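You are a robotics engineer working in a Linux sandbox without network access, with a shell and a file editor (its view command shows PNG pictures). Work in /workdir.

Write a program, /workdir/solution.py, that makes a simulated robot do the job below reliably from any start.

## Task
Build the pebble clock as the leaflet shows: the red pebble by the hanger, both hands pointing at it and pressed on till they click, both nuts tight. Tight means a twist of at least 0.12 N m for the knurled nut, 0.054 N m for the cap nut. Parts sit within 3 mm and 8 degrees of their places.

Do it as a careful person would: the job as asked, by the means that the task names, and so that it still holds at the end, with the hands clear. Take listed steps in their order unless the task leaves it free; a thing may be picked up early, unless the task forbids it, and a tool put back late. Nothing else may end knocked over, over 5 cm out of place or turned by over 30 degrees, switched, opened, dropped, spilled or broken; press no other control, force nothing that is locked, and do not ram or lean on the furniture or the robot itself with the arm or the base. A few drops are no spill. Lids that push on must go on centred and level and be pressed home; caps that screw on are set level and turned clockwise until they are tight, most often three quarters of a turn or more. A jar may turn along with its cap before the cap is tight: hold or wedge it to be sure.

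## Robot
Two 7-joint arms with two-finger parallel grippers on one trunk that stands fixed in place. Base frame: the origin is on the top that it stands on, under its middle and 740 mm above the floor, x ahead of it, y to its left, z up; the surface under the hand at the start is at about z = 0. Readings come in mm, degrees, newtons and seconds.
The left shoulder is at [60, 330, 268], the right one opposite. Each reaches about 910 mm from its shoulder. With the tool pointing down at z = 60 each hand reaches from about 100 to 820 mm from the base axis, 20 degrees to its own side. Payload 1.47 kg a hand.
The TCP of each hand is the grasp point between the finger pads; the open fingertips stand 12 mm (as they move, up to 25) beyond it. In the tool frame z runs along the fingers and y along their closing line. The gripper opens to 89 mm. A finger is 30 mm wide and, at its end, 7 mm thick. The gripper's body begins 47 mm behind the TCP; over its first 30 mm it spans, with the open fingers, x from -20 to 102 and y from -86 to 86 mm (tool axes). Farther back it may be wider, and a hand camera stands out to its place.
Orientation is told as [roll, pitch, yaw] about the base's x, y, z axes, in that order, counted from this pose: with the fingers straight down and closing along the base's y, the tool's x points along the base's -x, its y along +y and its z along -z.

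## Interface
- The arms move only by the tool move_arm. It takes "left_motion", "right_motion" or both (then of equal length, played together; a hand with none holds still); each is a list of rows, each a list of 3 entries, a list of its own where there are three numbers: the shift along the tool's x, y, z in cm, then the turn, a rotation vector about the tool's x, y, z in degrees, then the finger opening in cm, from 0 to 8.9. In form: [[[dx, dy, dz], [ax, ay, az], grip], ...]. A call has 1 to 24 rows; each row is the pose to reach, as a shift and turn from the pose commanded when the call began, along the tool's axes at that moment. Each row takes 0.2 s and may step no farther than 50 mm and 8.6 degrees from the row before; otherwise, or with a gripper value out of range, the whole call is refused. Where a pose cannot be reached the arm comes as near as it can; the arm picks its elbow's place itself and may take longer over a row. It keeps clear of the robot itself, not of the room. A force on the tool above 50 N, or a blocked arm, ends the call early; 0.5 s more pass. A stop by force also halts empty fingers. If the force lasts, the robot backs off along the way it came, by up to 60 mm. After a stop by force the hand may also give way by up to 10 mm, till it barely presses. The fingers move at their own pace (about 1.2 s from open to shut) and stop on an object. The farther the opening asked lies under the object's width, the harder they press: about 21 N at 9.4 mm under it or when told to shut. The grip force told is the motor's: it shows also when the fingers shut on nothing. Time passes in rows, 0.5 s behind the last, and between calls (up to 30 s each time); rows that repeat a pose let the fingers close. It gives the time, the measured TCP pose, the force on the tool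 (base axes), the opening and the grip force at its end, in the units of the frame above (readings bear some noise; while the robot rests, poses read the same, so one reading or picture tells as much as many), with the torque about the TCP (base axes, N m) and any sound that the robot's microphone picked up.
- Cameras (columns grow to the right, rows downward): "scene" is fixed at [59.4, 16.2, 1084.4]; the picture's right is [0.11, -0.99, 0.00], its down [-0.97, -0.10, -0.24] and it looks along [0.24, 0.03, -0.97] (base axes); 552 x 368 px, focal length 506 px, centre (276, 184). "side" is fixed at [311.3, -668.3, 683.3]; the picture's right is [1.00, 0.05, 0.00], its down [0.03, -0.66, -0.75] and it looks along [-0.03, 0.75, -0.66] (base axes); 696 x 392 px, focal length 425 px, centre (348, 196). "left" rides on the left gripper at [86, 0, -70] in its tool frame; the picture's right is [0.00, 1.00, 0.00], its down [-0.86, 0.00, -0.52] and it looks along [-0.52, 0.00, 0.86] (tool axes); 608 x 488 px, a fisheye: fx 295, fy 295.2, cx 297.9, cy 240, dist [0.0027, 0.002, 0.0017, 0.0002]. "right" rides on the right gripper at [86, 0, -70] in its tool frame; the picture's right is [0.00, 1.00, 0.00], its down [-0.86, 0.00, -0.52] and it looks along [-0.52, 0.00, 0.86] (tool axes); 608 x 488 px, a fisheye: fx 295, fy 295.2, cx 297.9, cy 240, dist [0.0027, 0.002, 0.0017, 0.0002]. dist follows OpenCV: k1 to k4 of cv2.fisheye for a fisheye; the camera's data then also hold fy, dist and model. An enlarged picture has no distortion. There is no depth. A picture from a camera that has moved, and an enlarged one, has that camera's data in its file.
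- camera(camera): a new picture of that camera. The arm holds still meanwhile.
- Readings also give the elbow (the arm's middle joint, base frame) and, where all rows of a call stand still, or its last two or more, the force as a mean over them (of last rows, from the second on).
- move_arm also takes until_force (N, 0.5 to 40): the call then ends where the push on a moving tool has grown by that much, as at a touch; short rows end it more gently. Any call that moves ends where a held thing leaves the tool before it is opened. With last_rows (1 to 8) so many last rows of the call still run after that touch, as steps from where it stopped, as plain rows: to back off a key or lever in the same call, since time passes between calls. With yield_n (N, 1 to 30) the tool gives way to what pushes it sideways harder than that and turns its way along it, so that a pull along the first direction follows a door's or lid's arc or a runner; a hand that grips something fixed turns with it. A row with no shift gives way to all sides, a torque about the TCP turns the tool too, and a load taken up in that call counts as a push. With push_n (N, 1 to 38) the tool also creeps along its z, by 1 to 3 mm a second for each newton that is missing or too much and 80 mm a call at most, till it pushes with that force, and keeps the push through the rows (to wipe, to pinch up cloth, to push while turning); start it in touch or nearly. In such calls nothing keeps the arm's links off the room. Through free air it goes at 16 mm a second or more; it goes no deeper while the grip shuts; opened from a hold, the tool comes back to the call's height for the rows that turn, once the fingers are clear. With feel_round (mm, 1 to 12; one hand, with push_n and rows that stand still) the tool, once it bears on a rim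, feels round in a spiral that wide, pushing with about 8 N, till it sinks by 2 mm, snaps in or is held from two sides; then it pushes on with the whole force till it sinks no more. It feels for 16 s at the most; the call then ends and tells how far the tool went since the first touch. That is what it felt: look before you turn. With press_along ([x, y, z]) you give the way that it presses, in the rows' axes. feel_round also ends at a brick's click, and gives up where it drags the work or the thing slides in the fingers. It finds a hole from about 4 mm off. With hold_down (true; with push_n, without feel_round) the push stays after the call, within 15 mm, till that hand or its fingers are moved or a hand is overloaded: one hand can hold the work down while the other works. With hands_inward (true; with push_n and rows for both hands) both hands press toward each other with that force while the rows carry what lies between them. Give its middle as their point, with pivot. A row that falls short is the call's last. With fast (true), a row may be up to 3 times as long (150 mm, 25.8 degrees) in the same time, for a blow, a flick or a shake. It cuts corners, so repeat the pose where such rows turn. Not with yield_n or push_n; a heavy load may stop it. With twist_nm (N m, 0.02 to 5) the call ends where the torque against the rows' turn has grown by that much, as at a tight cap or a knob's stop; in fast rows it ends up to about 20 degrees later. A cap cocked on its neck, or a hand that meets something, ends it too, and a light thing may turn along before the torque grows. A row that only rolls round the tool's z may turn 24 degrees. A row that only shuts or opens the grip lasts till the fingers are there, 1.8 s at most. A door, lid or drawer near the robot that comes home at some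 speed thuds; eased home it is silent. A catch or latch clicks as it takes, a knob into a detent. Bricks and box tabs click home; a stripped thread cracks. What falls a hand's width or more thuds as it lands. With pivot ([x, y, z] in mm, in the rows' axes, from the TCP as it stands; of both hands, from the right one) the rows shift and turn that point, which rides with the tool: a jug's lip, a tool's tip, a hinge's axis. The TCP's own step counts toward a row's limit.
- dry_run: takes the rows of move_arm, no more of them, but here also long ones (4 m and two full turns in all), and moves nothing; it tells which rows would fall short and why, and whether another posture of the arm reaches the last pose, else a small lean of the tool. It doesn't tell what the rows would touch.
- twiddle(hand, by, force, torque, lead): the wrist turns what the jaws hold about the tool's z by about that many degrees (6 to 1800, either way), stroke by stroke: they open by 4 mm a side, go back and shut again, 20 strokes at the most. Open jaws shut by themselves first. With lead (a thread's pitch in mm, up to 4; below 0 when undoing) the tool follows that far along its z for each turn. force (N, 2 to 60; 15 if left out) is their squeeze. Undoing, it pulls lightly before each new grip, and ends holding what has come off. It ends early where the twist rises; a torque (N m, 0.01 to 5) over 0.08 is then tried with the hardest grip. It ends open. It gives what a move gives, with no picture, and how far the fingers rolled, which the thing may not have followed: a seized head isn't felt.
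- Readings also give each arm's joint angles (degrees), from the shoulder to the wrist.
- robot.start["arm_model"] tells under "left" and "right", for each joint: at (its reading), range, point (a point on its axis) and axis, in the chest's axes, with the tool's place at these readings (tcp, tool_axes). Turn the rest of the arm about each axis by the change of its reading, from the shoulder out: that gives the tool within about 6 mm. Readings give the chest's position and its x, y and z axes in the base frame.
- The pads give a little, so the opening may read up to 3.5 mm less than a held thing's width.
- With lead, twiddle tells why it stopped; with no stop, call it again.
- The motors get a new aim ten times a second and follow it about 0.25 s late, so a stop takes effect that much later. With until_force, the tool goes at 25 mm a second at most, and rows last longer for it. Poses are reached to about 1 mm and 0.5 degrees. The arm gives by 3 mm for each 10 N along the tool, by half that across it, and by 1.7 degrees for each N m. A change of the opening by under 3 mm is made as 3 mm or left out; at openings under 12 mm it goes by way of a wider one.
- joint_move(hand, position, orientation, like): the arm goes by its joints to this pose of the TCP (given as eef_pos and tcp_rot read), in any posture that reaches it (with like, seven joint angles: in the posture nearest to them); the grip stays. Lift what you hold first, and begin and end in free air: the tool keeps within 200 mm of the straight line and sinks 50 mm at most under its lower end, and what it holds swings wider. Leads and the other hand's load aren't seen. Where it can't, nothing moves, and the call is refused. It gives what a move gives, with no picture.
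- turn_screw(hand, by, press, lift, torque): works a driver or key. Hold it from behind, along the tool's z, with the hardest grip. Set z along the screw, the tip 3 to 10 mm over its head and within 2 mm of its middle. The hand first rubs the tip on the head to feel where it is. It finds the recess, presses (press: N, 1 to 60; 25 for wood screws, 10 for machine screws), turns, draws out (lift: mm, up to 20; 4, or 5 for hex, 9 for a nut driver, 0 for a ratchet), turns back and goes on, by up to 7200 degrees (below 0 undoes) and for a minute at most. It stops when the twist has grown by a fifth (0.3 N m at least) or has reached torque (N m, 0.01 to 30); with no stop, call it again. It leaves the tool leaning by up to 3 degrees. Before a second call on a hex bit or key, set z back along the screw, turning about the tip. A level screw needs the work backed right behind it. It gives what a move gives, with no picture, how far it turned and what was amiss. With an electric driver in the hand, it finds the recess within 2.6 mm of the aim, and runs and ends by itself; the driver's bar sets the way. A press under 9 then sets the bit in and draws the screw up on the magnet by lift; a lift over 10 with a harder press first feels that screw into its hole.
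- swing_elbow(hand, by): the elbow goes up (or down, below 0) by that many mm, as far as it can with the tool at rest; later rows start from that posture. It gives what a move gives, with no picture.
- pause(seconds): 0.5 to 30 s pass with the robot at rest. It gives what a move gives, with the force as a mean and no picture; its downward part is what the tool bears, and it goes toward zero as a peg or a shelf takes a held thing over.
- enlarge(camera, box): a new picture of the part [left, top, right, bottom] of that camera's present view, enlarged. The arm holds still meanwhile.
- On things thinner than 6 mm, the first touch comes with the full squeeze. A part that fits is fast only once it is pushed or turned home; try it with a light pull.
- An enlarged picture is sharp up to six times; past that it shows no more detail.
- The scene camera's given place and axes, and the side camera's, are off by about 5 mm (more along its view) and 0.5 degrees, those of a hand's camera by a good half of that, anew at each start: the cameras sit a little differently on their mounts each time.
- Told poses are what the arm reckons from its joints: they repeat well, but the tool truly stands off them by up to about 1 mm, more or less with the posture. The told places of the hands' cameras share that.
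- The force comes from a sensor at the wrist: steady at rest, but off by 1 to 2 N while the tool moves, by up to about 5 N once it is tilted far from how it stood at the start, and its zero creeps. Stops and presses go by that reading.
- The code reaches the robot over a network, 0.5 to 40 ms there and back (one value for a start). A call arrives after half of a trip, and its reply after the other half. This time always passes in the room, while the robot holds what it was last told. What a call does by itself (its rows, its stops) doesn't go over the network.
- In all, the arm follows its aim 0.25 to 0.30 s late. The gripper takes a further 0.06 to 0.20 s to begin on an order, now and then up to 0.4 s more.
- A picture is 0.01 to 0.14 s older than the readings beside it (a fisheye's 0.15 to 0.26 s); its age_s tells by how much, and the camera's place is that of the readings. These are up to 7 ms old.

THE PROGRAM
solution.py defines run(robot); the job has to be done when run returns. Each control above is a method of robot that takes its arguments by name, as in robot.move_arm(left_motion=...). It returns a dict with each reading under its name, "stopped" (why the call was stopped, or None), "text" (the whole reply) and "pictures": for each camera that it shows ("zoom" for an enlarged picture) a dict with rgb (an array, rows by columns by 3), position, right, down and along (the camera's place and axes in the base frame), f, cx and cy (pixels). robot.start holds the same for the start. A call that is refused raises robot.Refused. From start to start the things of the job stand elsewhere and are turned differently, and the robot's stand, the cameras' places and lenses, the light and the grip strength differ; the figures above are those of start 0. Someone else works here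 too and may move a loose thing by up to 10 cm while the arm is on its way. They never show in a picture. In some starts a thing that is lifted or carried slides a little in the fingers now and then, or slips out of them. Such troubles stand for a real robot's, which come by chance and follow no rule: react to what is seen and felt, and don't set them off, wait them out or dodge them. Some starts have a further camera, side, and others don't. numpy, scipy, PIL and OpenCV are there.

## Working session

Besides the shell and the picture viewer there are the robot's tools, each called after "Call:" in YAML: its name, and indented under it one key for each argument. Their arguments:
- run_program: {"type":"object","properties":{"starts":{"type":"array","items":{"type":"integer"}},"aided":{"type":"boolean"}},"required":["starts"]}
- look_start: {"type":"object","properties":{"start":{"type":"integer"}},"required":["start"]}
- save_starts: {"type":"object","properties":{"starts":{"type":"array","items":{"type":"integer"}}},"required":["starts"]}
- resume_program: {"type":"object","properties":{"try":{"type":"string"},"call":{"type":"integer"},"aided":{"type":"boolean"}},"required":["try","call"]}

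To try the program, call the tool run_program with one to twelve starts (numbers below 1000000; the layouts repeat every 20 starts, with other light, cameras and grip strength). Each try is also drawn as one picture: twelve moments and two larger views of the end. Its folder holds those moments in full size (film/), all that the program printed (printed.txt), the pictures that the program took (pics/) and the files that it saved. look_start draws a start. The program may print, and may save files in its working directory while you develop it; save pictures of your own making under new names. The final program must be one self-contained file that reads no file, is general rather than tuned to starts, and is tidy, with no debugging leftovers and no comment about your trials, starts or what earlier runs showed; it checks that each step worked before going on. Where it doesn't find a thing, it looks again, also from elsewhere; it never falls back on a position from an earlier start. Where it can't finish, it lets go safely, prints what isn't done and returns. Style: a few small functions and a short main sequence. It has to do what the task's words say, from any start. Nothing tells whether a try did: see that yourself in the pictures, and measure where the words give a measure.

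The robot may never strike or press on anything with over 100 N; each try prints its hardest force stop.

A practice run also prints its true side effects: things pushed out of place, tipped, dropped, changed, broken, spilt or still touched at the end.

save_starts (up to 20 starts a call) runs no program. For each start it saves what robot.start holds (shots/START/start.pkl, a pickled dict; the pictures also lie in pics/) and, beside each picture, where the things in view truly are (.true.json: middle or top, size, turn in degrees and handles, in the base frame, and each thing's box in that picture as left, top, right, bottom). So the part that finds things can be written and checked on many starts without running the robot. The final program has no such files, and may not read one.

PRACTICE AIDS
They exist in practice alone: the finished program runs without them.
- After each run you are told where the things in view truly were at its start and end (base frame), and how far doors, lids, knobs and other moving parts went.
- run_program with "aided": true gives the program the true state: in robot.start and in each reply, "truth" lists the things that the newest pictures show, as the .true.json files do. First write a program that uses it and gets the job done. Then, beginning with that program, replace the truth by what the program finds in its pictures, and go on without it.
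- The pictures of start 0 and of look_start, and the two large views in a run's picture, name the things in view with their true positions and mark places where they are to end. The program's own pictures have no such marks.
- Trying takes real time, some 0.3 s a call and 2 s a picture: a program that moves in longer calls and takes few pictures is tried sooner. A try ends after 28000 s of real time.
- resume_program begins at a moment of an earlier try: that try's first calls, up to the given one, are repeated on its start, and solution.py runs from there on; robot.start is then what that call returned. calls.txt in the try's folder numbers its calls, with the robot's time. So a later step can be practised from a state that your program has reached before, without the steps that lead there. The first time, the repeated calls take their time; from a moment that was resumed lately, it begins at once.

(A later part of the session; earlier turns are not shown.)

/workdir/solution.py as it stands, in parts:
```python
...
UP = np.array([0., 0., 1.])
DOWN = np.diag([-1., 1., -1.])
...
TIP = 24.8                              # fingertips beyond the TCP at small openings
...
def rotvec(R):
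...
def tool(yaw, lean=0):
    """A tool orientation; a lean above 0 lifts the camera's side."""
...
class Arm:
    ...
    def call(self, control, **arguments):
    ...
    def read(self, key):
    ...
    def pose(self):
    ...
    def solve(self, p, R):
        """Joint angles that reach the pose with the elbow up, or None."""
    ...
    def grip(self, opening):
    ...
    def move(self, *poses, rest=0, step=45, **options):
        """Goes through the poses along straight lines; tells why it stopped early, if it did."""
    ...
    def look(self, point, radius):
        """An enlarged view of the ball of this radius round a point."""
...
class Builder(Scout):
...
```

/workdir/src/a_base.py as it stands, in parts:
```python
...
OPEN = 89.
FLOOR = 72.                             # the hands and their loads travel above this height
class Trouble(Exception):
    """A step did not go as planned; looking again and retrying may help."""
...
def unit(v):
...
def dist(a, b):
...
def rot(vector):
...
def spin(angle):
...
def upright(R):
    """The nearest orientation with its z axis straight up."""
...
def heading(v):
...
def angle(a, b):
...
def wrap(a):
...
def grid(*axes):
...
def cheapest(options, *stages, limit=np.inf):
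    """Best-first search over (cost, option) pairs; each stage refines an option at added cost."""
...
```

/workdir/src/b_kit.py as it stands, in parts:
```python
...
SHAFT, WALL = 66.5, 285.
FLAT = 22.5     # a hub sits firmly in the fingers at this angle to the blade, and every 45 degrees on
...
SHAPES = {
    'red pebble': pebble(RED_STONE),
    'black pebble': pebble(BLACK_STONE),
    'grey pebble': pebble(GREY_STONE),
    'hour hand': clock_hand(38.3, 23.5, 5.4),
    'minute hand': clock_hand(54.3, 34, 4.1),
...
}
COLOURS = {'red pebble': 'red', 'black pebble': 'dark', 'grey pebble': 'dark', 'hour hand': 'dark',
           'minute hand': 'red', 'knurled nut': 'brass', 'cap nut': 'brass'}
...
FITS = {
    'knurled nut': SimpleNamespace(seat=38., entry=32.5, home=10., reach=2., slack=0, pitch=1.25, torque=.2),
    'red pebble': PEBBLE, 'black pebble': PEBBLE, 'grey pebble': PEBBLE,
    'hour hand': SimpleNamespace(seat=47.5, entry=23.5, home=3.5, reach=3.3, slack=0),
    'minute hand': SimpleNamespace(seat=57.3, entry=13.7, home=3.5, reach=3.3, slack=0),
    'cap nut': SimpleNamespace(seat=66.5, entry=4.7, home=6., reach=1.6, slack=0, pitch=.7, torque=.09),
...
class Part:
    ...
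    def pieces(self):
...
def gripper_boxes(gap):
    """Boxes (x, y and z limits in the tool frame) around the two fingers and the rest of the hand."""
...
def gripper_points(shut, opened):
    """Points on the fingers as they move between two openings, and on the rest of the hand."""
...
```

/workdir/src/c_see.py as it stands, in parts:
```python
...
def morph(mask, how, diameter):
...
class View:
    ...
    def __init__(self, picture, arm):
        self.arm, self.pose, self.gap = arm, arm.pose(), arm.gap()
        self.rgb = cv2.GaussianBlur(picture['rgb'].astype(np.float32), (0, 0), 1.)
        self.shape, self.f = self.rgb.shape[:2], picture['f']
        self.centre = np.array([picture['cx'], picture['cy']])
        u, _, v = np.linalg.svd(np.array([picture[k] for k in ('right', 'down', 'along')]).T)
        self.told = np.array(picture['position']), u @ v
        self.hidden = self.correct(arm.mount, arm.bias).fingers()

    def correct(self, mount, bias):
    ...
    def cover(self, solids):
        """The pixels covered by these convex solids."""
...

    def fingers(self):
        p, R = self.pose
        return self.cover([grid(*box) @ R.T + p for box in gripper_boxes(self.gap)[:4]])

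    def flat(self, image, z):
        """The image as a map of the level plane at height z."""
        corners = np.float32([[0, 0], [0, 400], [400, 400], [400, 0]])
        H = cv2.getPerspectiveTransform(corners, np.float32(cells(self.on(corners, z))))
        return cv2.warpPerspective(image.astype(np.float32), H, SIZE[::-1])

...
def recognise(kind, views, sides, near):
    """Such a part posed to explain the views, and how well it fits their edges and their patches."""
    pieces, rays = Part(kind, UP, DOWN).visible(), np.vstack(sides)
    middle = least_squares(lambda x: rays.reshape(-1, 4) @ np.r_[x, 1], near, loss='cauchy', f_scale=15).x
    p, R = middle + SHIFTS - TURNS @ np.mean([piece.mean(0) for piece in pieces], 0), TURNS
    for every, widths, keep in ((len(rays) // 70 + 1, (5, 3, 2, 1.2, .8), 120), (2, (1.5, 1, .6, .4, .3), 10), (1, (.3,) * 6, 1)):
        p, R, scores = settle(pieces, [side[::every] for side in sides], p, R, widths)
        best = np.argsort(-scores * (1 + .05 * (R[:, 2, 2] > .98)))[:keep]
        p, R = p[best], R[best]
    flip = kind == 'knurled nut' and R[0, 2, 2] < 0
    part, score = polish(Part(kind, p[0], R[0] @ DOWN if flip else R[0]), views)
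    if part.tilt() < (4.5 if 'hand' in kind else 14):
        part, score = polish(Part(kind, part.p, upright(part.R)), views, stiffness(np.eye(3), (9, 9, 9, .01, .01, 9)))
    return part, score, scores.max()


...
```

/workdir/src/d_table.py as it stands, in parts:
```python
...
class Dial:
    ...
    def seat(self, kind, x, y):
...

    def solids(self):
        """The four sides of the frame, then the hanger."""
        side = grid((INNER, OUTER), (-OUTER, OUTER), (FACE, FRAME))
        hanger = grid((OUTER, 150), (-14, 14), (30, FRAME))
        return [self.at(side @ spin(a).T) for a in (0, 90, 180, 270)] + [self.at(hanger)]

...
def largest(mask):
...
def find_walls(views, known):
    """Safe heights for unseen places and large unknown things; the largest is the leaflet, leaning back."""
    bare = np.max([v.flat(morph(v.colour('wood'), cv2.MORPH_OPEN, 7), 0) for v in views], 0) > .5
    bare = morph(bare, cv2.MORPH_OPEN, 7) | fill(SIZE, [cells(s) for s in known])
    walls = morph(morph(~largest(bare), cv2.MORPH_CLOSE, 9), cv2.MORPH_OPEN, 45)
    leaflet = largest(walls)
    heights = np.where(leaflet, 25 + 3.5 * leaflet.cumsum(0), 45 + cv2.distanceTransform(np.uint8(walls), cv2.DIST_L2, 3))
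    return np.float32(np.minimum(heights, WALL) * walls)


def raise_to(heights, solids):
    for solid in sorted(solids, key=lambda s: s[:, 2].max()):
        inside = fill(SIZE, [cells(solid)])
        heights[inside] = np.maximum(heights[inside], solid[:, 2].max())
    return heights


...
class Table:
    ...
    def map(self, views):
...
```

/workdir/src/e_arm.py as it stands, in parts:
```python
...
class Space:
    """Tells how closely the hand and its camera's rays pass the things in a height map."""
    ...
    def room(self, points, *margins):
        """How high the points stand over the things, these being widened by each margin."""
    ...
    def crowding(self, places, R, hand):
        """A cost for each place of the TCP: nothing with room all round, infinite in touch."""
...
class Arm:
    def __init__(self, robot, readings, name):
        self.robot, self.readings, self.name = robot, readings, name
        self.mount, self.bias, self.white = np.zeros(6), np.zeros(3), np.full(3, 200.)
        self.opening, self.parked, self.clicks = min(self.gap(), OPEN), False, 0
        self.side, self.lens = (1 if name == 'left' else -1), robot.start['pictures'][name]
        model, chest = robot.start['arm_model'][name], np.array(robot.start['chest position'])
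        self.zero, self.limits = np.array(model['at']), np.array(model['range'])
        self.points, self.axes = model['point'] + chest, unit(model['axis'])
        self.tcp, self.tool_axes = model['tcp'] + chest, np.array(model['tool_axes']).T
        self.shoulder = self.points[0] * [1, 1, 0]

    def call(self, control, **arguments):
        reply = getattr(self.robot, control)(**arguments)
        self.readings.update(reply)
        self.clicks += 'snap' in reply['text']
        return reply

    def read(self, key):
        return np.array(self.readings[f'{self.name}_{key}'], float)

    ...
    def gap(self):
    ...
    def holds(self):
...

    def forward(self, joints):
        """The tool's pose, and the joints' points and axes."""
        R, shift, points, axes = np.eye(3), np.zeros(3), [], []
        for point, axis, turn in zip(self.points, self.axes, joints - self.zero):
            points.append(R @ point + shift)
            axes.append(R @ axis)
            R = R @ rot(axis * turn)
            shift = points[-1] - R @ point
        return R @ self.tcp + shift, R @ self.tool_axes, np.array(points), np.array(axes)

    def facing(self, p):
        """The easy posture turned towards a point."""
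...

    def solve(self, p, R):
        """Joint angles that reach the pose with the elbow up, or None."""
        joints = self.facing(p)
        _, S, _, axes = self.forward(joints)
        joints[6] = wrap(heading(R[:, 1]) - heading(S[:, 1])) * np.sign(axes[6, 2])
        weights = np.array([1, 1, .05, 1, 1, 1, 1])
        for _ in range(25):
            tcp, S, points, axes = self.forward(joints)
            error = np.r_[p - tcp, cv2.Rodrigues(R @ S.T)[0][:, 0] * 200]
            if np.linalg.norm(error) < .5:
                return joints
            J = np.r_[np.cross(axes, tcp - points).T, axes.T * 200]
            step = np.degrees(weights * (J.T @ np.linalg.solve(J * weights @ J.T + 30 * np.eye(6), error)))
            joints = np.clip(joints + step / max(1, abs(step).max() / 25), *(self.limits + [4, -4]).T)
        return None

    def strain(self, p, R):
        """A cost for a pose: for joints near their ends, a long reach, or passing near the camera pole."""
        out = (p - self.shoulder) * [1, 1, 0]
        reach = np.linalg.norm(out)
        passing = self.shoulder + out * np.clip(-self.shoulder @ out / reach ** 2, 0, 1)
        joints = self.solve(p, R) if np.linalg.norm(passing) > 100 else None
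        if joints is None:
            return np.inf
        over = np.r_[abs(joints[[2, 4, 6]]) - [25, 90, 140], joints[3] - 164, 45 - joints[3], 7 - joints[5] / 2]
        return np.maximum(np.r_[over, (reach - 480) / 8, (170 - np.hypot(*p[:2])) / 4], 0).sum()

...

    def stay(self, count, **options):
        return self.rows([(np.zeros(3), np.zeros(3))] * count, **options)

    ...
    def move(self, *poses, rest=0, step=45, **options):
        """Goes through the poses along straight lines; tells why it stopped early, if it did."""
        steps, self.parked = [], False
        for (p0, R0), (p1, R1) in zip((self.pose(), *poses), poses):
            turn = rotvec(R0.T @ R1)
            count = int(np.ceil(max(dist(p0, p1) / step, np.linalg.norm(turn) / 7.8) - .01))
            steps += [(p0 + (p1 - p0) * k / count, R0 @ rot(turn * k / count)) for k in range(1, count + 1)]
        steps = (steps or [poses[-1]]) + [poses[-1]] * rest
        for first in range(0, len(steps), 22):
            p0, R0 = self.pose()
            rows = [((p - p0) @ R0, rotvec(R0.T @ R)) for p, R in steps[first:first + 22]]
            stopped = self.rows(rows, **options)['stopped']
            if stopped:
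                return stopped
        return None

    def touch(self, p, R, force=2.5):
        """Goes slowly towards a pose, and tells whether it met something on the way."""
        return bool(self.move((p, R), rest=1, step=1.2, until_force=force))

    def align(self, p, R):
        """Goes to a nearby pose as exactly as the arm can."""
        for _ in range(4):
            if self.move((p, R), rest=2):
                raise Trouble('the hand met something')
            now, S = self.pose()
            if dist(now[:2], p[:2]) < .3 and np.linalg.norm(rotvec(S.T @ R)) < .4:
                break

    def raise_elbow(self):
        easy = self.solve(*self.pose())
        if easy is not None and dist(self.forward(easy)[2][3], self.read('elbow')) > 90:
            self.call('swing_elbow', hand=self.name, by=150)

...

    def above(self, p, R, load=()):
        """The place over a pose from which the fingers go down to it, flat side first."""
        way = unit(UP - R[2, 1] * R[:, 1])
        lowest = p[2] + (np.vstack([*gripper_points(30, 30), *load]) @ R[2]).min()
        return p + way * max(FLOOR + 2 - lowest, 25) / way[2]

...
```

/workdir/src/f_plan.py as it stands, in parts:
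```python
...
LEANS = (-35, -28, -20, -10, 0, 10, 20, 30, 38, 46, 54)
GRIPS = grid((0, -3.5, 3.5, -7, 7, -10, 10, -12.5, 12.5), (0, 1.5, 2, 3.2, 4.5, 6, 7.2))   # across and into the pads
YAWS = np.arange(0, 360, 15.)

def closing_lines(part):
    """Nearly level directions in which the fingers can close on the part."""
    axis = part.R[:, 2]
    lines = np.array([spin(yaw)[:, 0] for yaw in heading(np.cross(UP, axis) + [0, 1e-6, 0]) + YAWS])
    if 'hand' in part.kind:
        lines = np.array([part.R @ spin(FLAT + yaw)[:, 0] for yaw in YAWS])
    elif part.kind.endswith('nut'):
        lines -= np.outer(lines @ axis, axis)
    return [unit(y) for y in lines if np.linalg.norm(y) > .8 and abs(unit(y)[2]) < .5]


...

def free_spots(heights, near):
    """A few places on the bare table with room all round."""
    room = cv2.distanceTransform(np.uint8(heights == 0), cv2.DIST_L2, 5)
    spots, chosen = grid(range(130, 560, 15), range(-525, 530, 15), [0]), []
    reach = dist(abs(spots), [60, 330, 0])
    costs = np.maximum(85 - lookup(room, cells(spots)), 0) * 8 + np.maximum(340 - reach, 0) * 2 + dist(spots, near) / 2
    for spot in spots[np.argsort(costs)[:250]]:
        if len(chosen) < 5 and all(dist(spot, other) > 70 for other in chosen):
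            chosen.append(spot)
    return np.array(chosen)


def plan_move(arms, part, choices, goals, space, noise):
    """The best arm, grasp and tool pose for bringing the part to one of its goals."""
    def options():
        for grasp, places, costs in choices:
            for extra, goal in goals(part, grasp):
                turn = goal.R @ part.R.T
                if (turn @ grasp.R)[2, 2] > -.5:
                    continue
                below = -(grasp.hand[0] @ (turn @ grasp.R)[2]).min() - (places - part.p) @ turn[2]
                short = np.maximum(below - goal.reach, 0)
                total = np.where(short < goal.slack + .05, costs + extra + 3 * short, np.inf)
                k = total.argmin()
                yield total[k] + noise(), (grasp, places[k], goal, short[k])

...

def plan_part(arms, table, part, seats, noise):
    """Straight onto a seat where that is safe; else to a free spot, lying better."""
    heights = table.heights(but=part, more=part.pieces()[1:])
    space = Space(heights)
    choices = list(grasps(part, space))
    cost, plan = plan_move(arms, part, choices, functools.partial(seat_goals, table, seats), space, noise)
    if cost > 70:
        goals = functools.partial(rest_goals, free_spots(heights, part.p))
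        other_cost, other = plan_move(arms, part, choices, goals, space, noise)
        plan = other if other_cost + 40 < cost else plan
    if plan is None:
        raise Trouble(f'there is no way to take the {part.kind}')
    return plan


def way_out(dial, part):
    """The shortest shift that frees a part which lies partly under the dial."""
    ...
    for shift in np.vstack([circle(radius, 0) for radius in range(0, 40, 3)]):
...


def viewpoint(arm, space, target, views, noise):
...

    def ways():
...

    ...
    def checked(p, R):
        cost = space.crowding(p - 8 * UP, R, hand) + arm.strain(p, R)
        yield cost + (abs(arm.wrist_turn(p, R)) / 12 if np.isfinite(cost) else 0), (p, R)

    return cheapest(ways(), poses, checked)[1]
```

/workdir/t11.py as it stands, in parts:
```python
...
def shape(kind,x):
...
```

View /workdir/v/a.png

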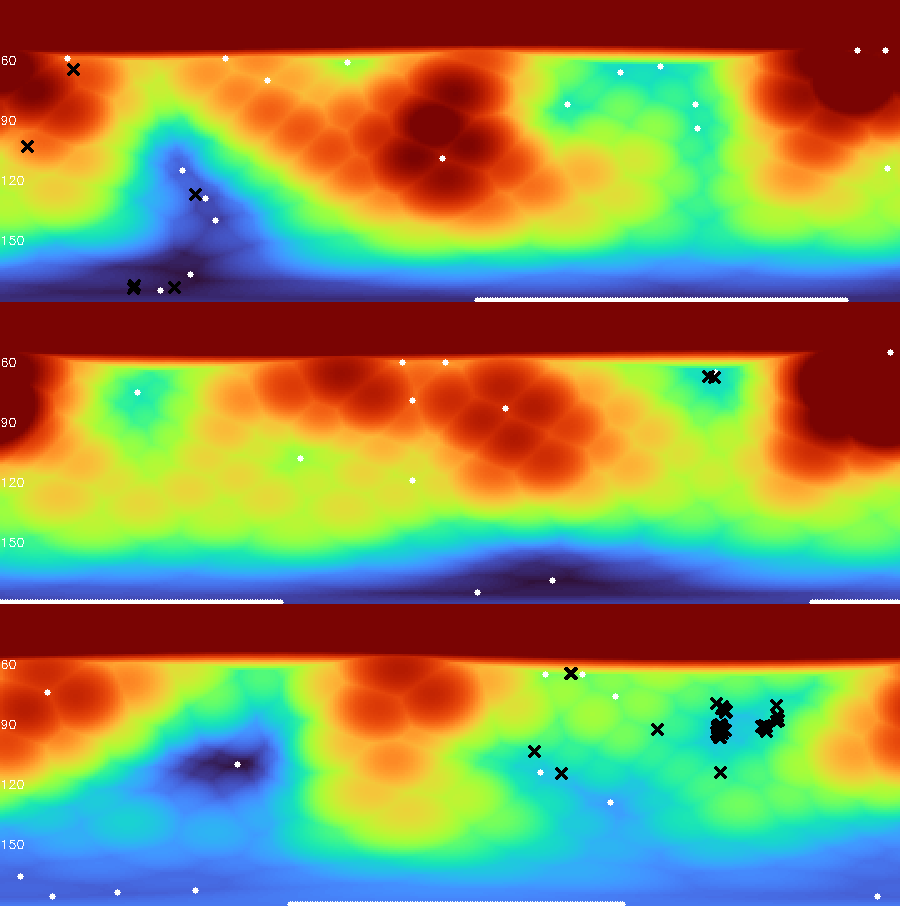

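```bash
cd /workdir && cat > e17.py <<'E'
def run(robot):
    b=Builder(robot); L,Rt=b.arms
    def jm(arm,p,R,tag=''):
        p=np.array(p,float); q=arm.solve(p,R); now=arm.read('joint angles'); t=arm.readings['clock']
        if q is None: print(tag,'no solve'); return
        try:
            r=arm.call('joint_move',hand=arm.name,position=(p-arm.bias).tolist(),orientation=Rotation.from_matrix(R@DOWN).as_euler('xyz',degrees=True).tolist(),like=q.tolist())
        except robot.Refused as e: print(tag,'REFUSED',e); return
        P,S=arm.pose()
        print(tag,arm.name[0],'dq',np.round(q-now),'dt %.1f'%(r['clock']-t),'qerr',np.round(arm.read('joint angles')-q),'q',np.round(q),'err',np.round(P-p,1),'%.1f'%np.linalg.norm(rotvec(S.T@R)),r['stopped'],[l[:150] for l in r['text'].split('\n') if not l.startswith(('left_','right_','chest','clock'))])
    jm(L,[350,400,300],tool(0)); jm(Rt,[250,-620,300],tool(-180))
    jm(L,[350,400,300],tool(90)); jm(L,[350,400,300],tool(-90)); jm(L,[350,100,150],tool(170)); jm(L,[350,100,150],tool(-170,40)); jm(L,[250,620,300],tool(-90))
    jm(L,[340,0,170],tool(180,30));jm(L,[340,0,170],tool(90,90),'hor')
    L.grip(6); Rt.grip(30)
    # right hand over the left's fingertips
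    pl,Rl=L.pose(); peg=pl+Rl@[11,0,TIP-6]; top=peg+UP*15
    R=tool(-90)
    jm(Rt,top+UP*(TIP+60),R,'over')
    for h in (30,10,0,-4,-7):
        p=top+UP*(TIP+h); s=Rt.move((p,R),rest=2); r=Rt.readings
        print(h,s,np.round(Rt.pose()[0]-p,1),Rt.read('ft_force'),[l[:200] for l in r['text'].split('\n') if not l.startswith(('left_','right_','chest','clock'))])
    v=Rt.look(top,60); cv2.imwrite('over.png',v.rgb[:,:,::-1])
    robot.camera(camera='scene')
    Rt.grip(21); L.grip(16)
    s=L.move((pl-Rl[:,2]*40,Rl),rest=2); print(s,np.round(L.pose()[0]-pl,1),L.readings['text'][-200:])
    jm(L,[340,200,200],tool(90,90)); jm(L,[250,620,300],tool(-90)); jm(L,[250,620,300],tool(-90),'same'); jm(L,[250,620,310],tool(-90),'10')
E
cat src/[a-g]_*.py e17.py > solution.py; python3 - <<'E'
import pickle,zlib,base64,glob,cv2,numpy as np
ims=[]
for s in (0,2,3,7):
    d=pickle.loads(zlib.decompress(base64.b64decode(open(sorted(glob.glob(f'/workdir/runs/036_start{s}/*.state'))[0],'rb').read())))
    h=cv2.imdecode(np.frombuffer(d['walls'],np.uint8),0); im=cv2.applyColorMap(np.uint8(h*1.7),cv2.COLORMAP_TURBO)
    for x in range(0,760,100): cv2.line(im,(0,x+80),(1400,x+80),(255,255,255),1); cv2.putText(im,str(x),(0,x+78),0,1,(255,255,255),2)
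    ims.append(cv2.resize(im,None,fx=.4,fy=.4,interpolation=cv2.INTER_AREA))
cv2.imwrite('/workdir/v/a.png',np.vstack([np.hstack(ims[:2]),np.hstack(ims[2:])]))
E
```

```text
(no output)
```

Call:
run_program:
  starts: [12]
  aided: true

```text
start 12: the program ran to its end; ended at 60 s after 26 calls; force stops 0; side effects: none; picture: runs/037_start12/film.png
truly, at the start (base frame, mm): clock dial middle [307.0, 40.0, 33.0], turned -89.0 degrees; pegged pebble middle [349.0, -200.0, 24.0], turned -152.0 degrees; pegged pebble middle [264.0, 366.0, 23.0], turned 85.0 degrees; pegged pebble middle [264.0, 310.0, 23.0], turned -155.0 degrees; pegged pebble middle [349.0, -260.0, 24.0], turned 14.0 degrees; pegged pebble middle [264.0, 254.0, 23.0], turned 43.0 degrees; pegged pebble middle [320.0, 366.0, 23.0], turned -129.0 degrees; pegged pebble middle [398.0, -147.0, 22.0], turned -104.0 degrees; pegged pebble middle [320.0, 310.0, 23.0], turned -136.0 degrees; pegged pebble middle [320.0, 254.0, 23.0], turned 129.0 degrees; pegged pebble middle [454.0, -225.0, 14.0], turned -64.0 degrees; pegged pebble middle [376.0, 366.0, 23.0], turned 177.0 degrees; pegged pebble middle [376.0, 310.0, 23.0], turned -177.0 degrees; knurled nut middle [290.0, -208.0, 18.0], turned 90.0 degrees; hour hand middle [237.0, -116.0, 5.0], turned 69.0 degrees; minute hand middle [341.0, -368.0, 5.0], turned 157.0 degrees
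truly, at the end (base frame, mm): clock dial middle [307.0, 40.0, 33.0], turned -89.0 degrees; pegged pebble middle [349.0, -200.0, 24.0], turned -152.0 degrees; pegged pebble middle [264.0, 366.0, 23.0], turned 85.0 degrees; pegged pebble middle [264.0, 310.0, 23.0], turned -155.0 degrees; pegged pebble middle [349.0, -260.0, 24.0], turned 14.0 degrees; pegged pebble middle [264.0, 254.0, 23.0], turned 43.0 degrees; pegged pebble middle [320.0, 366.0, 23.0], turned -129.0 degrees; pegged pebble middle [398.0, -147.0, 22.0], turned -104.0 degrees; pegged pebble middle [320.0, 310.0, 23.0], turned -136.0 degrees; pegged pebble middle [320.0, 254.0, 23.0], turned 129.0 degrees; pegged pebble middle [454.0, -225.0, 14.0], turned -64.0 degrees; pegged pebble middle [376.0, 366.0, 23.0], turned 177.0 degrees; pegged pebble middle [376.0, 310.0, 23.0], turned -177.0 degrees; knurled nut middle [290.0, -208.0, 18.0], turned 90.0 degrees; hour hand middle [237.0, -116.0, 5.0], turned 69.0 degrees; minute hand middle [341.0, -368.0, 5.0], turned 157.0 degrees
-63. -10.  83.] dt 2.3 qerr [-3. -0.  2.  0.  1. -1. -0.] q [ 49. -20.   3. 159. -62.  39. 112.] err [-0.6  0.   0.1] 0.3 None []
 l dq [-103.   -5.   -5.  -29.   62.   38.  -78.] dt 2.8 qerr [ 2. -0. -1.  0. -1. -0.  1.] q [-57. -26.  -0. 130.   0.  76.  33.] err [-0.4  0.2 -0.1] 0.2 None []
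 l dq [112.  15.   2.  14. -43. -38.  57.] dt 3.7 qerr [ 1. -0. -1.  0. -0.  0.  0.] q [ 57. -10.   1. 144. -44.  38.  91.] err [ 0.5  0.7 -0.3] 0.1 None []
hor l dq [ -35.   20.   -5.   10.  151.   48. -255.] dt 6.5 qerr [ 1. -0. -1. -0. -0.  0.  0.] q [  23.    9.   -5.  154.  107.   86. -164.] err [-0.6 -0.5  0.2] 0.1 None []
over r dq [104.  14.   1.  -9.   1.  -5.  14.] dt 2.8 qerr [-2.  0.  2. -0.  0.  0. -0.] q [ 48. -12.   0. 121.  -0.  71. -42.] err [-0.4  0.5  0.2] 0.2 None []
30 None [ 0.6 -0.7 -0.7] [0.  0.3 0. ] ["right joints allow a turn about the tool's z of: [220.0, -130.0]"]
10 None [-0.2  0.6  0.5] [0.2 0.1 0.1] ["right joints allow a turn about the tool's z of: [220.0, -130.0]"]
0 None [-0.2  0.   0. ] [0.2 0.  0. ] ["right joints allow a turn about the tool's z of: [220.0, -130.0]"]
-4 None [-0.1  0.3 -0.1] [0.1 0.1 0.1] ["right joints allow a turn about the tool's z of: [220.0, -130.0]"]
-7 None [ 0.4 -0.6 -0.2] [-0.1 -0.3  0. ] ["right joints allow a turn about the tool's z of: [220.0, -130.0]"]
[ WARN:0@21.675] global loadsave.cpp:1063 imwrite_ Unsupported depth image for selected encoder is fallbacked to CV_8U.
None [ 0.5 40.  -0.1] 1.9]
right_elbow: [61.0, -325.9, 566.1]
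left joints allow a turn about the tool's z of: [10.0, -340.0]
chest position: [0.1, 0.1, 268.1]
chest axes: [[1.0, 0.0, 0.0], [0.0, 1.0, 0.0], [0.0, 0.0, 1.0]]
 l dq [-39.  -4.   5.  -3. -33.  11.   5.] dt 1.5 qerr [ 2. -0. -3.  0.  0. -0. -0.] q [ -20.    4.   -5.  153.   67.  100. -159.] err [0.  0.4 0.3] 0.4 None []
 l dq [-39. -30.   8. -23. -67. -24. 192.] dt 4.5 qerr [ 1. -0. -1.  0. -0. -0.  0.] q [-57. -26.  -0. 130.   0.  76.  33.] err [ 0.2 -0.3  0.6] 0.3 None []
same l dq [-1.  0.  1. -0.  0.  0. -0.] dt 0.7 qerr [ 1. -0. -1.  0. -0. -0.  0.] q [-57. -26.  -0. 130.   0.  76.  33.] err [ 0.1 -0.5  0.1] 0.2 None []
10 l dq [-1.  0.  1. -2.  0.  2. -0.] dt 0.8 qerr [-1. -0.  1.  0.  0. -0. -1.] q [-57. -26.  -0. 128.   0.  78.  33.] err [-0.1  0.3  0. ] 0.3 None []
```

View /workdir/v/a.png

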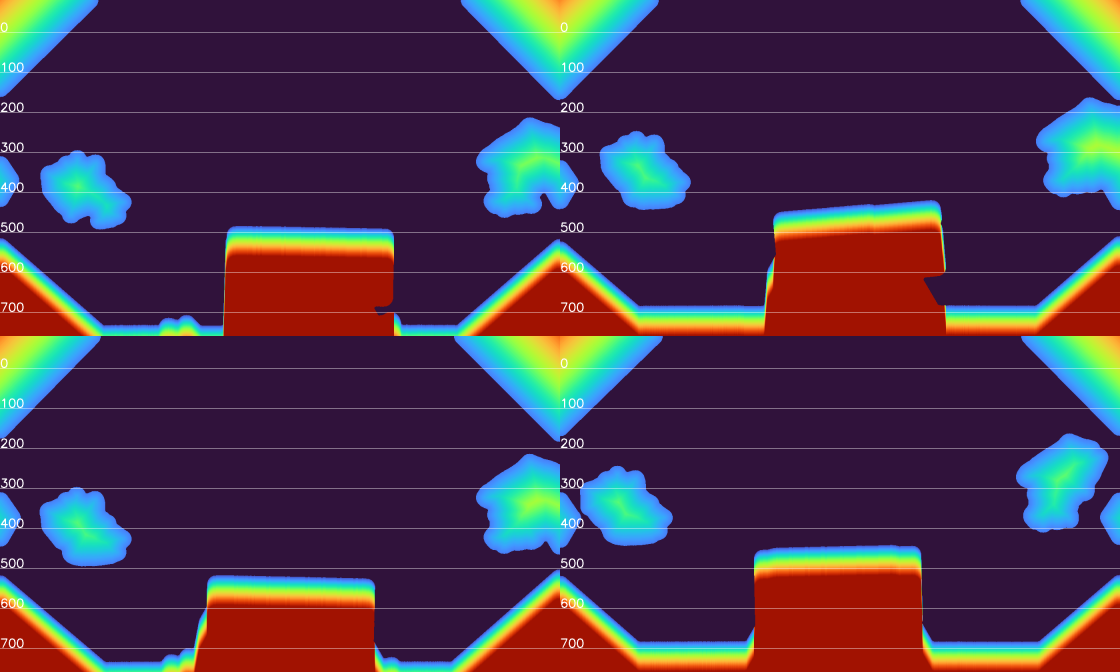

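```bash
cd /workdir && head -6 runs/037_start12/printed.txt | cut -c1-200; ls runs/037_start12/film; python3 -c "
import cv2,numpy as np,glob
F=sorted(glob.glob('runs/037_start12/film/*.png')); a=cv2.imread(F[8]); print(a.shape); b=cv2.imread('runs/037_start12/over.png'); h=a.shape[0]
cv2.imwrite('v/a.png',np.hstack([a,cv2.resize(b,(h,h))]))"
```

```text
 l dq [-69.  11.  31.   9.  22. -15. 315.] dt 6.9 qerr [-1. -0.  1.  0.  0. -0. -0.] q [-14. -36.  -0. 137.   0.  79. 166.] err [-0.1 -0.4 -0.4] 0.2 None []
 r dq [-67. -49. -29.  47.  11.  -1.  84.] dt 2.6 qerr [ 1. -0. -1.  0. -1.  0.  1.] q [-57. -26.   0. 130.   0.  76. -57.] err [-0.3 -0.1  0.3] 0.1 None []
 l dq [   1.    0.   -0.   -0.   -0.    0. -270.] dt 6.0 qerr [ 2.  0. -2. -0. -1.  0.  1.] q [ -14.  -36.    0.  137.    0.   79. -104.] err [ 0.   0.1 -0.1] 0.1 None []
 l dq [ -2.  -0.   2.   0.   1.  -0. 179.] dt 4.2 qerr [-1. -0.  1.  0.  0. -0. -0.] q [-14. -36.  -0. 137.   0.  79.  76.] err [0.2 0.4 0.2] 0.2 None []
 l dq [ 53.  23.  -1.   7.  -0. -30. -48.] dt 1.8 qerr [-2.  0.  2.  0.  0. -0. -0.] q [ 38. -13.  -0. 144.   0.  49.  28.] err [-0.2 -0.5 -0.3] 0.3 None []
 l dq [ 12.  -8.   1.  14. -63. -10.  83.] dt 2.3 qerr [-3. -0.  2.  0.  1. -1. -0.] q [ 49. -20.   3. 159. -62.  39. 112.] err [-0.6  0.   0.1] 0.3 None []
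00_0s.png
01_7s.png
02_15s.png
03_21s.png
04_27s.png
05_37s.png
06_37s.png
07_43s.png
08_49s.png
09_49s.png
10_59s.png
11_60s.png
(400, 640, 3)
```

View /workdir/v/a.png

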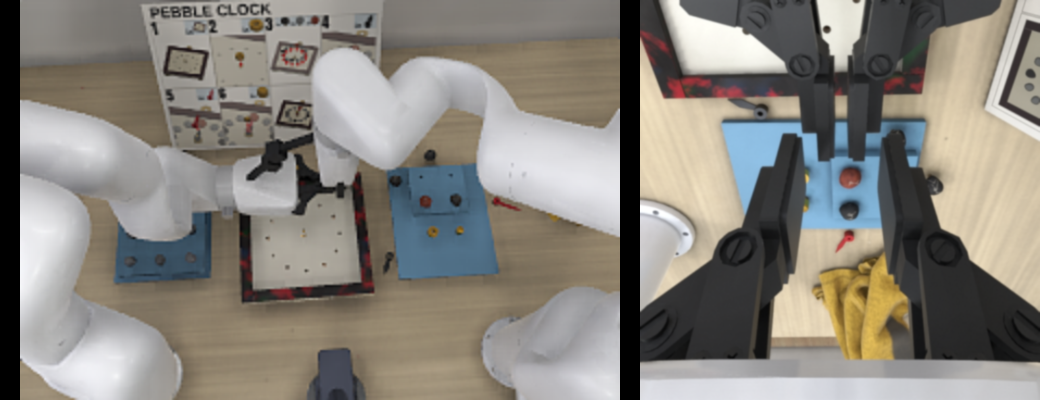

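```bash
cd /workdir && cp -r src src_036 && python3 - <<'E'
import re
def sub(f,a,b,n=1):
    s=open(f).read(); assert s.count(a)>=1,(f,a); open(f,'w').write(s.replace(a,b) if n==0 else s.replace(a,b,n))
def cut(f,a,b,new):
    s=open(f).read(); i=s.index(a); j=s.index(b,i); open(f,'w').write(s[:i]+new+s[j:])
f='src/e_arm.py'
sub(f,"""        self.opening, self.parked, self.clicks = min(self.gap(), OPEN), False, 0
""","""        self.opening, self.parked, self.clicks, self.plan = min(self.gap(), OPEN), False, 0, None
""")
sub(f,"""        self.clicks += 'snap' in reply['text']
        return reply
""","""        self.clicks += 'snap' in reply['text']
        if 'left the tool' in (reply['stopped'] or ''):
            raise Trouble('the part slipped out of the fingers')
        return reply
""")
sub(f,"""    def forward(self, joints):""","""    def solids(self):
        p, R = self.pose()
        return [grid(*box) @ R.T + p for box in gripper_boxes(self.gap())]

    def forward(self, joints):""")
cut(f,"    def solve(self","        weights = ","""    def solve(self, p, R, joints=None):
        \"\"\"Joint angles that reach the pose, near the given ones or else with the elbow up; or None.\"\"\"
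        if joints is None:
            joints = self.facing(p)
            _, S, _, axes = self.forward(joints)
            joints[6] = wrap(heading(R[:, 1]) - heading(S[:, 1])) * np.sign(axes[6, 2])
""")
cut(f,"    def strain(self","        out = ","""    def strain(self, p, R, haste=0):
        \"\"\"A cost for a pose: for joints near their ends, a long reach, or passing near the camera pole.\"\"\"
""")
cut(f,"        return np.maximum(np.r_[over","    def stay(","""        far = haste * abs(joints - self.read('joint angles')).max()
        return np.maximum(np.r_[over, (reach - 480) / 12, (170 - np.hypot(*p[:2])) / 4, far], 0).sum()

    def rows(self, rows, **options):
        motion = [[(shift / 10).tolist(), turn.tolist(), self.opening / 10] for shift, turn in rows]
        return self.call('move_arm', **{self.name + '_motion': motion}, **options)

""")
cut(f,"            stopped = self.rows(rows","    def touch(","""            stopped = self.rows(rows, **options)['stopped']
            if stopped or dist(self.pose()[0], steps[first + len(rows) - 1][0]) > 25:
                return stopped or 'out of reach'
        return None

""")
cut(f,"    def raise_elbow(","    def above(","""    def route(self, p, R, space, hand):
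        \"\"\"The two places between which the joints swing on the shortest free way to a pose.\"\"\"
        (p0, R0), now = self.pose(), self.read('joint angles')

        def ends():
            for limits in grid((-np.inf, 230, 320), [-np.inf], (0, 120, 145, 175, 215, 260, 320, 400, 480)):
                start, end = np.maximum([p0, p], limits)
                yield dist(p0, start) + dist(p, end), (start, end)

        def checked(start, end):
            first, last = self.solve(start, R0, now), self.solve(end, R)
            if first is not None and last is not None:
                swing = np.linspace(first, last, int(abs(last - first).max() / 3) + 4)
                points = np.array([hand @ S.T + q for q, S, _, _ in map(self.forward, swing)])
                legs = np.array([hand @ S.T + q for a, b, S in ((p0, start, R0), (p, end, R)) for q in np.linspace(a, b, 9)[1:]])
                if points[..., 2].min() > FLOOR - 12 and space.room(legs, 1)[0].min() > 0:
                    near, wide = (room.min() for room in space.room(points, 6, 18))
                    yield (np.inf if near < 3 else 300 * (wide < 10)), (start, end, last)

        return cheapest(ends(), checked)[1]

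    def travel(self, p, R, space, load=()):
        \"\"\"Goes to a pose through free air, round or over whatever stands between.\"\"\"
        hand = np.vstack([*gripper_points(*[round(max(self.opening, self.gap()))] * 2), *load])
        route, self.parked = self.route(p, R, space, hand), False
        if route is None:
            raise Trouble(f'the {self.name} arm has no free way')
        start, end, joints = route
        if dist(self.pose()[0], start) > 1 or (not self.holds() and abs(self.gap() - self.opening) > 3):
            self.reach(start, self.pose()[1])
        turn = Rotation.from_matrix(R @ DOWN).as_euler('xyz', degrees=True)
        reply = self.call('joint_move', hand=self.name, position=(end - self.bias).tolist(), orientation=turn.tolist(),
                          like=joints.tolist())
        if reply['stopped']:
            raise Trouble(f'the {self.name} arm met something')
        if dist(end, p) > 1:
            self.reach(p, R)

""")
sub(f,"""    def touch(self""","""    def reach(self, p, R):
        if self.move((p, R), rest=2):
            raise Trouble(f'the {self.name} arm did not get where it should')

    def touch(self""")
sub(f,"""            if self.move((p, R), rest=2):
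                raise Trouble('the hand met something')
""","""            self.reach(p, R)
""")
f='src/d_table.py'
cut(f,"    walls = morph(morph(~largest","def raise_to","""    walls = morph(morph(~largest(bare), cv2.MORPH_CLOSE, 9), cv2.MORPH_OPEN, 45)
    leaflet = largest(walls)
    heights = np.where(leaflet, 25 + 3.5 * leaflet.cumsum(0), 45 + cv2.distanceTransform(np.uint8(walls), cv2.DIST_L2, 3))
    heights = np.float32(np.minimum(heights, WALL) * walls)
    heights[np.flatnonzero((~walls).sum(1) > 150)[-1] - 10:] = 900      # the room's wall behind the table
    return heights


""")
f='src/c_see.py'
sub(f,"""        self.hidden = self.correct(arm.mount, arm.bias).fingers()
""","""        self.hidden = self.correct(arm.mount, arm.bias).cover(arm.solids()[:4])
""")
sub(f,"        self.arm, self.pose, self.gap = arm, arm.pose(), arm.gap()\n","        self.arm = arm\n")
cut(f,"    def fingers(self)","    def flat(","")
sub(f,"""    flip = kind == 'knurled nut' and R[0, 2, 2] < 0
""","""    flip = kind == 'knurled nut' and R[0, 2, 2] < 0       # it looks the same from both sides
""")

f='src/f_plan.py'
cut(f,"def closing_lines","def free_spots",'''def closing_lines(part, round_piece):
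    """Nearly level directions in which the fingers can close on the part."""
    axis = part.R[:, 2]
    lines = np.array([spin(yaw)[:, 0] for yaw in heading(np.cross(UP, axis) + [0, 1e-6, 0]) + YAWS])
    if 'hand' in part.kind:
        lines = np.array([part.R @ spin(FLAT + yaw)[:, 0] for yaw in YAWS])
    elif round_piece:
        lines -= np.outer(lines @ axis, axis)
    return [unit(y) for y in lines if np.linalg.norm(y) > .8 and abs(unit(y)[2]) < .5]


def grasps(part, space, piece=0):
    """For each way of holding the tool: its places round a piece of the part, and their costs."""
    axis, body = part.R[:, 2], part.pieces()[piece]
    middle = body.mean(0) if piece == PEG else part.p
    for y in closing_lines(part, piece == PEG or part.kind.endswith('nut')):
        down = unit(y * y[2] - UP)
        level = np.c_[np.cross(y, down), y, down]
        coaxial = np.clip(np.degrees(np.arctan2(-axis @ level[:, 0], -axis @ down)), LEANS[0], LEANS[-1])
        for lean in {*LEANS, round(coaxial)}:
            R = level @ rot([0, lean, 0])
            local = (body - middle) @ R
            low, high = local[:, 1].min(), local[:, 1].max()
            contacts = np.array([local[abs(local[:, 1] - side) < .4].mean(0) for side in (low, high)])
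            hold = np.min([np.minimum(15 - abs(GRIPS[:, 0] + x), GRIPS[:, 1] - z) for x, _, z in contacts], 0)
            places = middle - np.c_[GRIPS[:, 0], np.full(len(GRIPS), -(low + high) / 2), TIP - GRIPS[:, 1]] @ R.T
            grasp = SimpleNamespace(R=R, lean=lean, piece=piece, width=high - low, opening=round(high - low + 9))
            grasp.hand = gripper_points(round(grasp.width), grasp.opening)
            costs = (space.crowding(places, R, grasp.hand) + np.where(hold > -.5, 45 * np.exp(-hold / 2.2), np.inf)
                     + dist(*contacts[:, ::2]) + abs(lean) / 8 + 40 * abs(y[2]) + abs(GRIPS[:, 0]) / 5)
            if piece == PEG:
                fingers = (places - part.p)[:, None] + grasp.hand[0] @ R.T
                costs[((fingers @ axis > -10.6) & (dist(fingers, 0) < 16)).any(1)] = np.inf
            if np.isfinite(costs).any():
                yield grasp, places, costs


def seat_goals(table, seats, part, grasp):
    """How a part that is held this way can go onto one of the seats."""
    R, fit = upright(part.R), FITS[part.kind]
    askew = angle(grasp.R[:, 2], -part.R[:, 2])
    if part.kind.endswith('nut'):
        costs = np.where((askew < 3) & (GRIPS[:, 0] == 0), 0, np.inf)
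    elif 'hand' in part.kind:
        costs = askew * .6 + 60 * (round(heading(grasp.R[:, 1] @ part.R) - FLAT) % 45 > 0)
    else:
        costs = askew * .2
    yaws = [table.dial.yaw - heading(R[:, 0])] if 'hand' in part.kind else YAWS
    places = np.array([table.dial.seat(*seat) for seat in seats])
    if askew < 60:
        yield costs, SimpleNamespace(R=R, places=places, yaws=yaws, reach=fit.reach, slack=fit.slack, seats=seats)


def rest_goals(spots, part, grasp):
    """How it can be laid on a free spot, so that it is easier to take from there."""
    for lean in {*LEANS, grasp.lean}:
        R = rot(grasp.R[:, 1] * (lean - grasp.lean)) @ part.R
        height = -(np.vstack(SHAPES[part.kind]) @ R[2]).min()
        tilt = angle(R[:, 2], UP)
        cost = min(5 * tilt, max(115 - tilt, 0) / 2) if 'pebble' in part.kind else tilt / 2 + max(tilt - 40, 0)
        yield cost + abs(lean) / 8, SimpleNamespace(R=R, places=spots + UP * (height + .3), yaws=YAWS,
                                                    reach=height - 1.6, slack=6, seats=None)


def offer_goals(dial, side, part, grasp):
    """How the hand of one side, lying level, can hold a pebble out by its peg for the other hand."""
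    for sign, height in ((1, 150), (-1, 195)):
        R = tool(90 * side * sign, 89 * sign) @ grasp.R.T @ part.R
        places = np.array([[x, dial.p[1] - 40 * side, height] for x in (290, 340)])
        if R[2, 2] > .6:
            yield angle(R[:, 2], UP) / 3, SimpleNamespace(R=R, places=places, yaws=range(-45, 46, 15),
                                                          reach=np.inf, slack=0, seats=None)


''')
sub(f,"""                if (turn @ grasp.R)[2, 2] > -.5:
                    continue
""","")
cut(f,"def plan_part","def way_out",'''def plan_part(arms, table, part, seats, noise, others=()):
    """Straight onto a seat where that is safe; else into the other hand, or to a free spot, lying better."""
    heights = table.heights(but=part, more=[*part.pieces()[1:], *others])
    space = Space(heights)
    choices = list(grasps(part, space))
    plans = [plan_move(arms, part, choices, functools.partial(seat_goals, table, seats), space, noise)]
    if plans[0][0] > 55 and 'pebble' in part.kind and part.tilt() > 70:
        space = Space(table.heights(but=part))
        pegs = list(grasps(part, space, PEG))
        plans += [plan_move([arm], part, pegs, functools.partial(offer_goals, table.dial, arm.side), space, noise)
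                  for arm in arms]
    if min(cost for cost, _ in plans) > 70:
        goals = functools.partial(rest_goals, free_spots(heights, part.p))
        cost, plan = plan_move(arms, part, choices, goals, Space(heights), noise)
        plans.append((cost + 40 + 30 * (len(plans) > 1), plan))
    return min(plans, key=lambda plan: plan[0])[1]


''')
cut(f,"        cost = space.crowding(p - 8","    return cheapest(ways()","""        yield space.crowding(p - 8 * UP, R, hand) + arm.strain(p, R, haste=.08), (p, R)

""")
sub('src/b_kit.py',"COLOURS = {","PEG = -1        # the piece by which a lying pebble can be taken\nCOLOURS = {")
E
grep -n "pose\b\|\.gap\b\|fingers()" dev.py off.py | cut -c1-140
```

```text
dev.py:26:    p,R=arm.pose(); k=_S.get('kind','')
dev.py:34:    if abs(arm.read('joint angles')[2])>80 or control=='joint_move': _log('   q #%d'%_S['n'],control,arm.name[0],_f(arm.read('join
dev.py:39:        _log('   #%d'%_S['n'],arm.name[0],len(rows),o,_f(arm.pose()[0]),_f(arm.read('tcp_rot'),0),'F',_f(arm.read('ft_force')),'g%
dev.py:55:    D=[dict(rgb=cv2.imencode('.png',v.rgb.round().astype(np.uint8))[1],f=v.f,c=v.centre,p=v.p,A=v.A,pose=v.pose,gap=v.gap,white=v.
off.py:7:    def pose(s): return s._p
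off.py:10:    d=pickle.load(open(f,'rb')); arm._p=d['pose']; arm._g=gap; A=d['A']
off.py:19:        v=View.__new__(View); a=FA(); a.white=d['white']; v.arm=a; v.rgb=(d['rgb'] if d['rgb'].ndim==3 else cv2.imdecode(d['rgb'],
```

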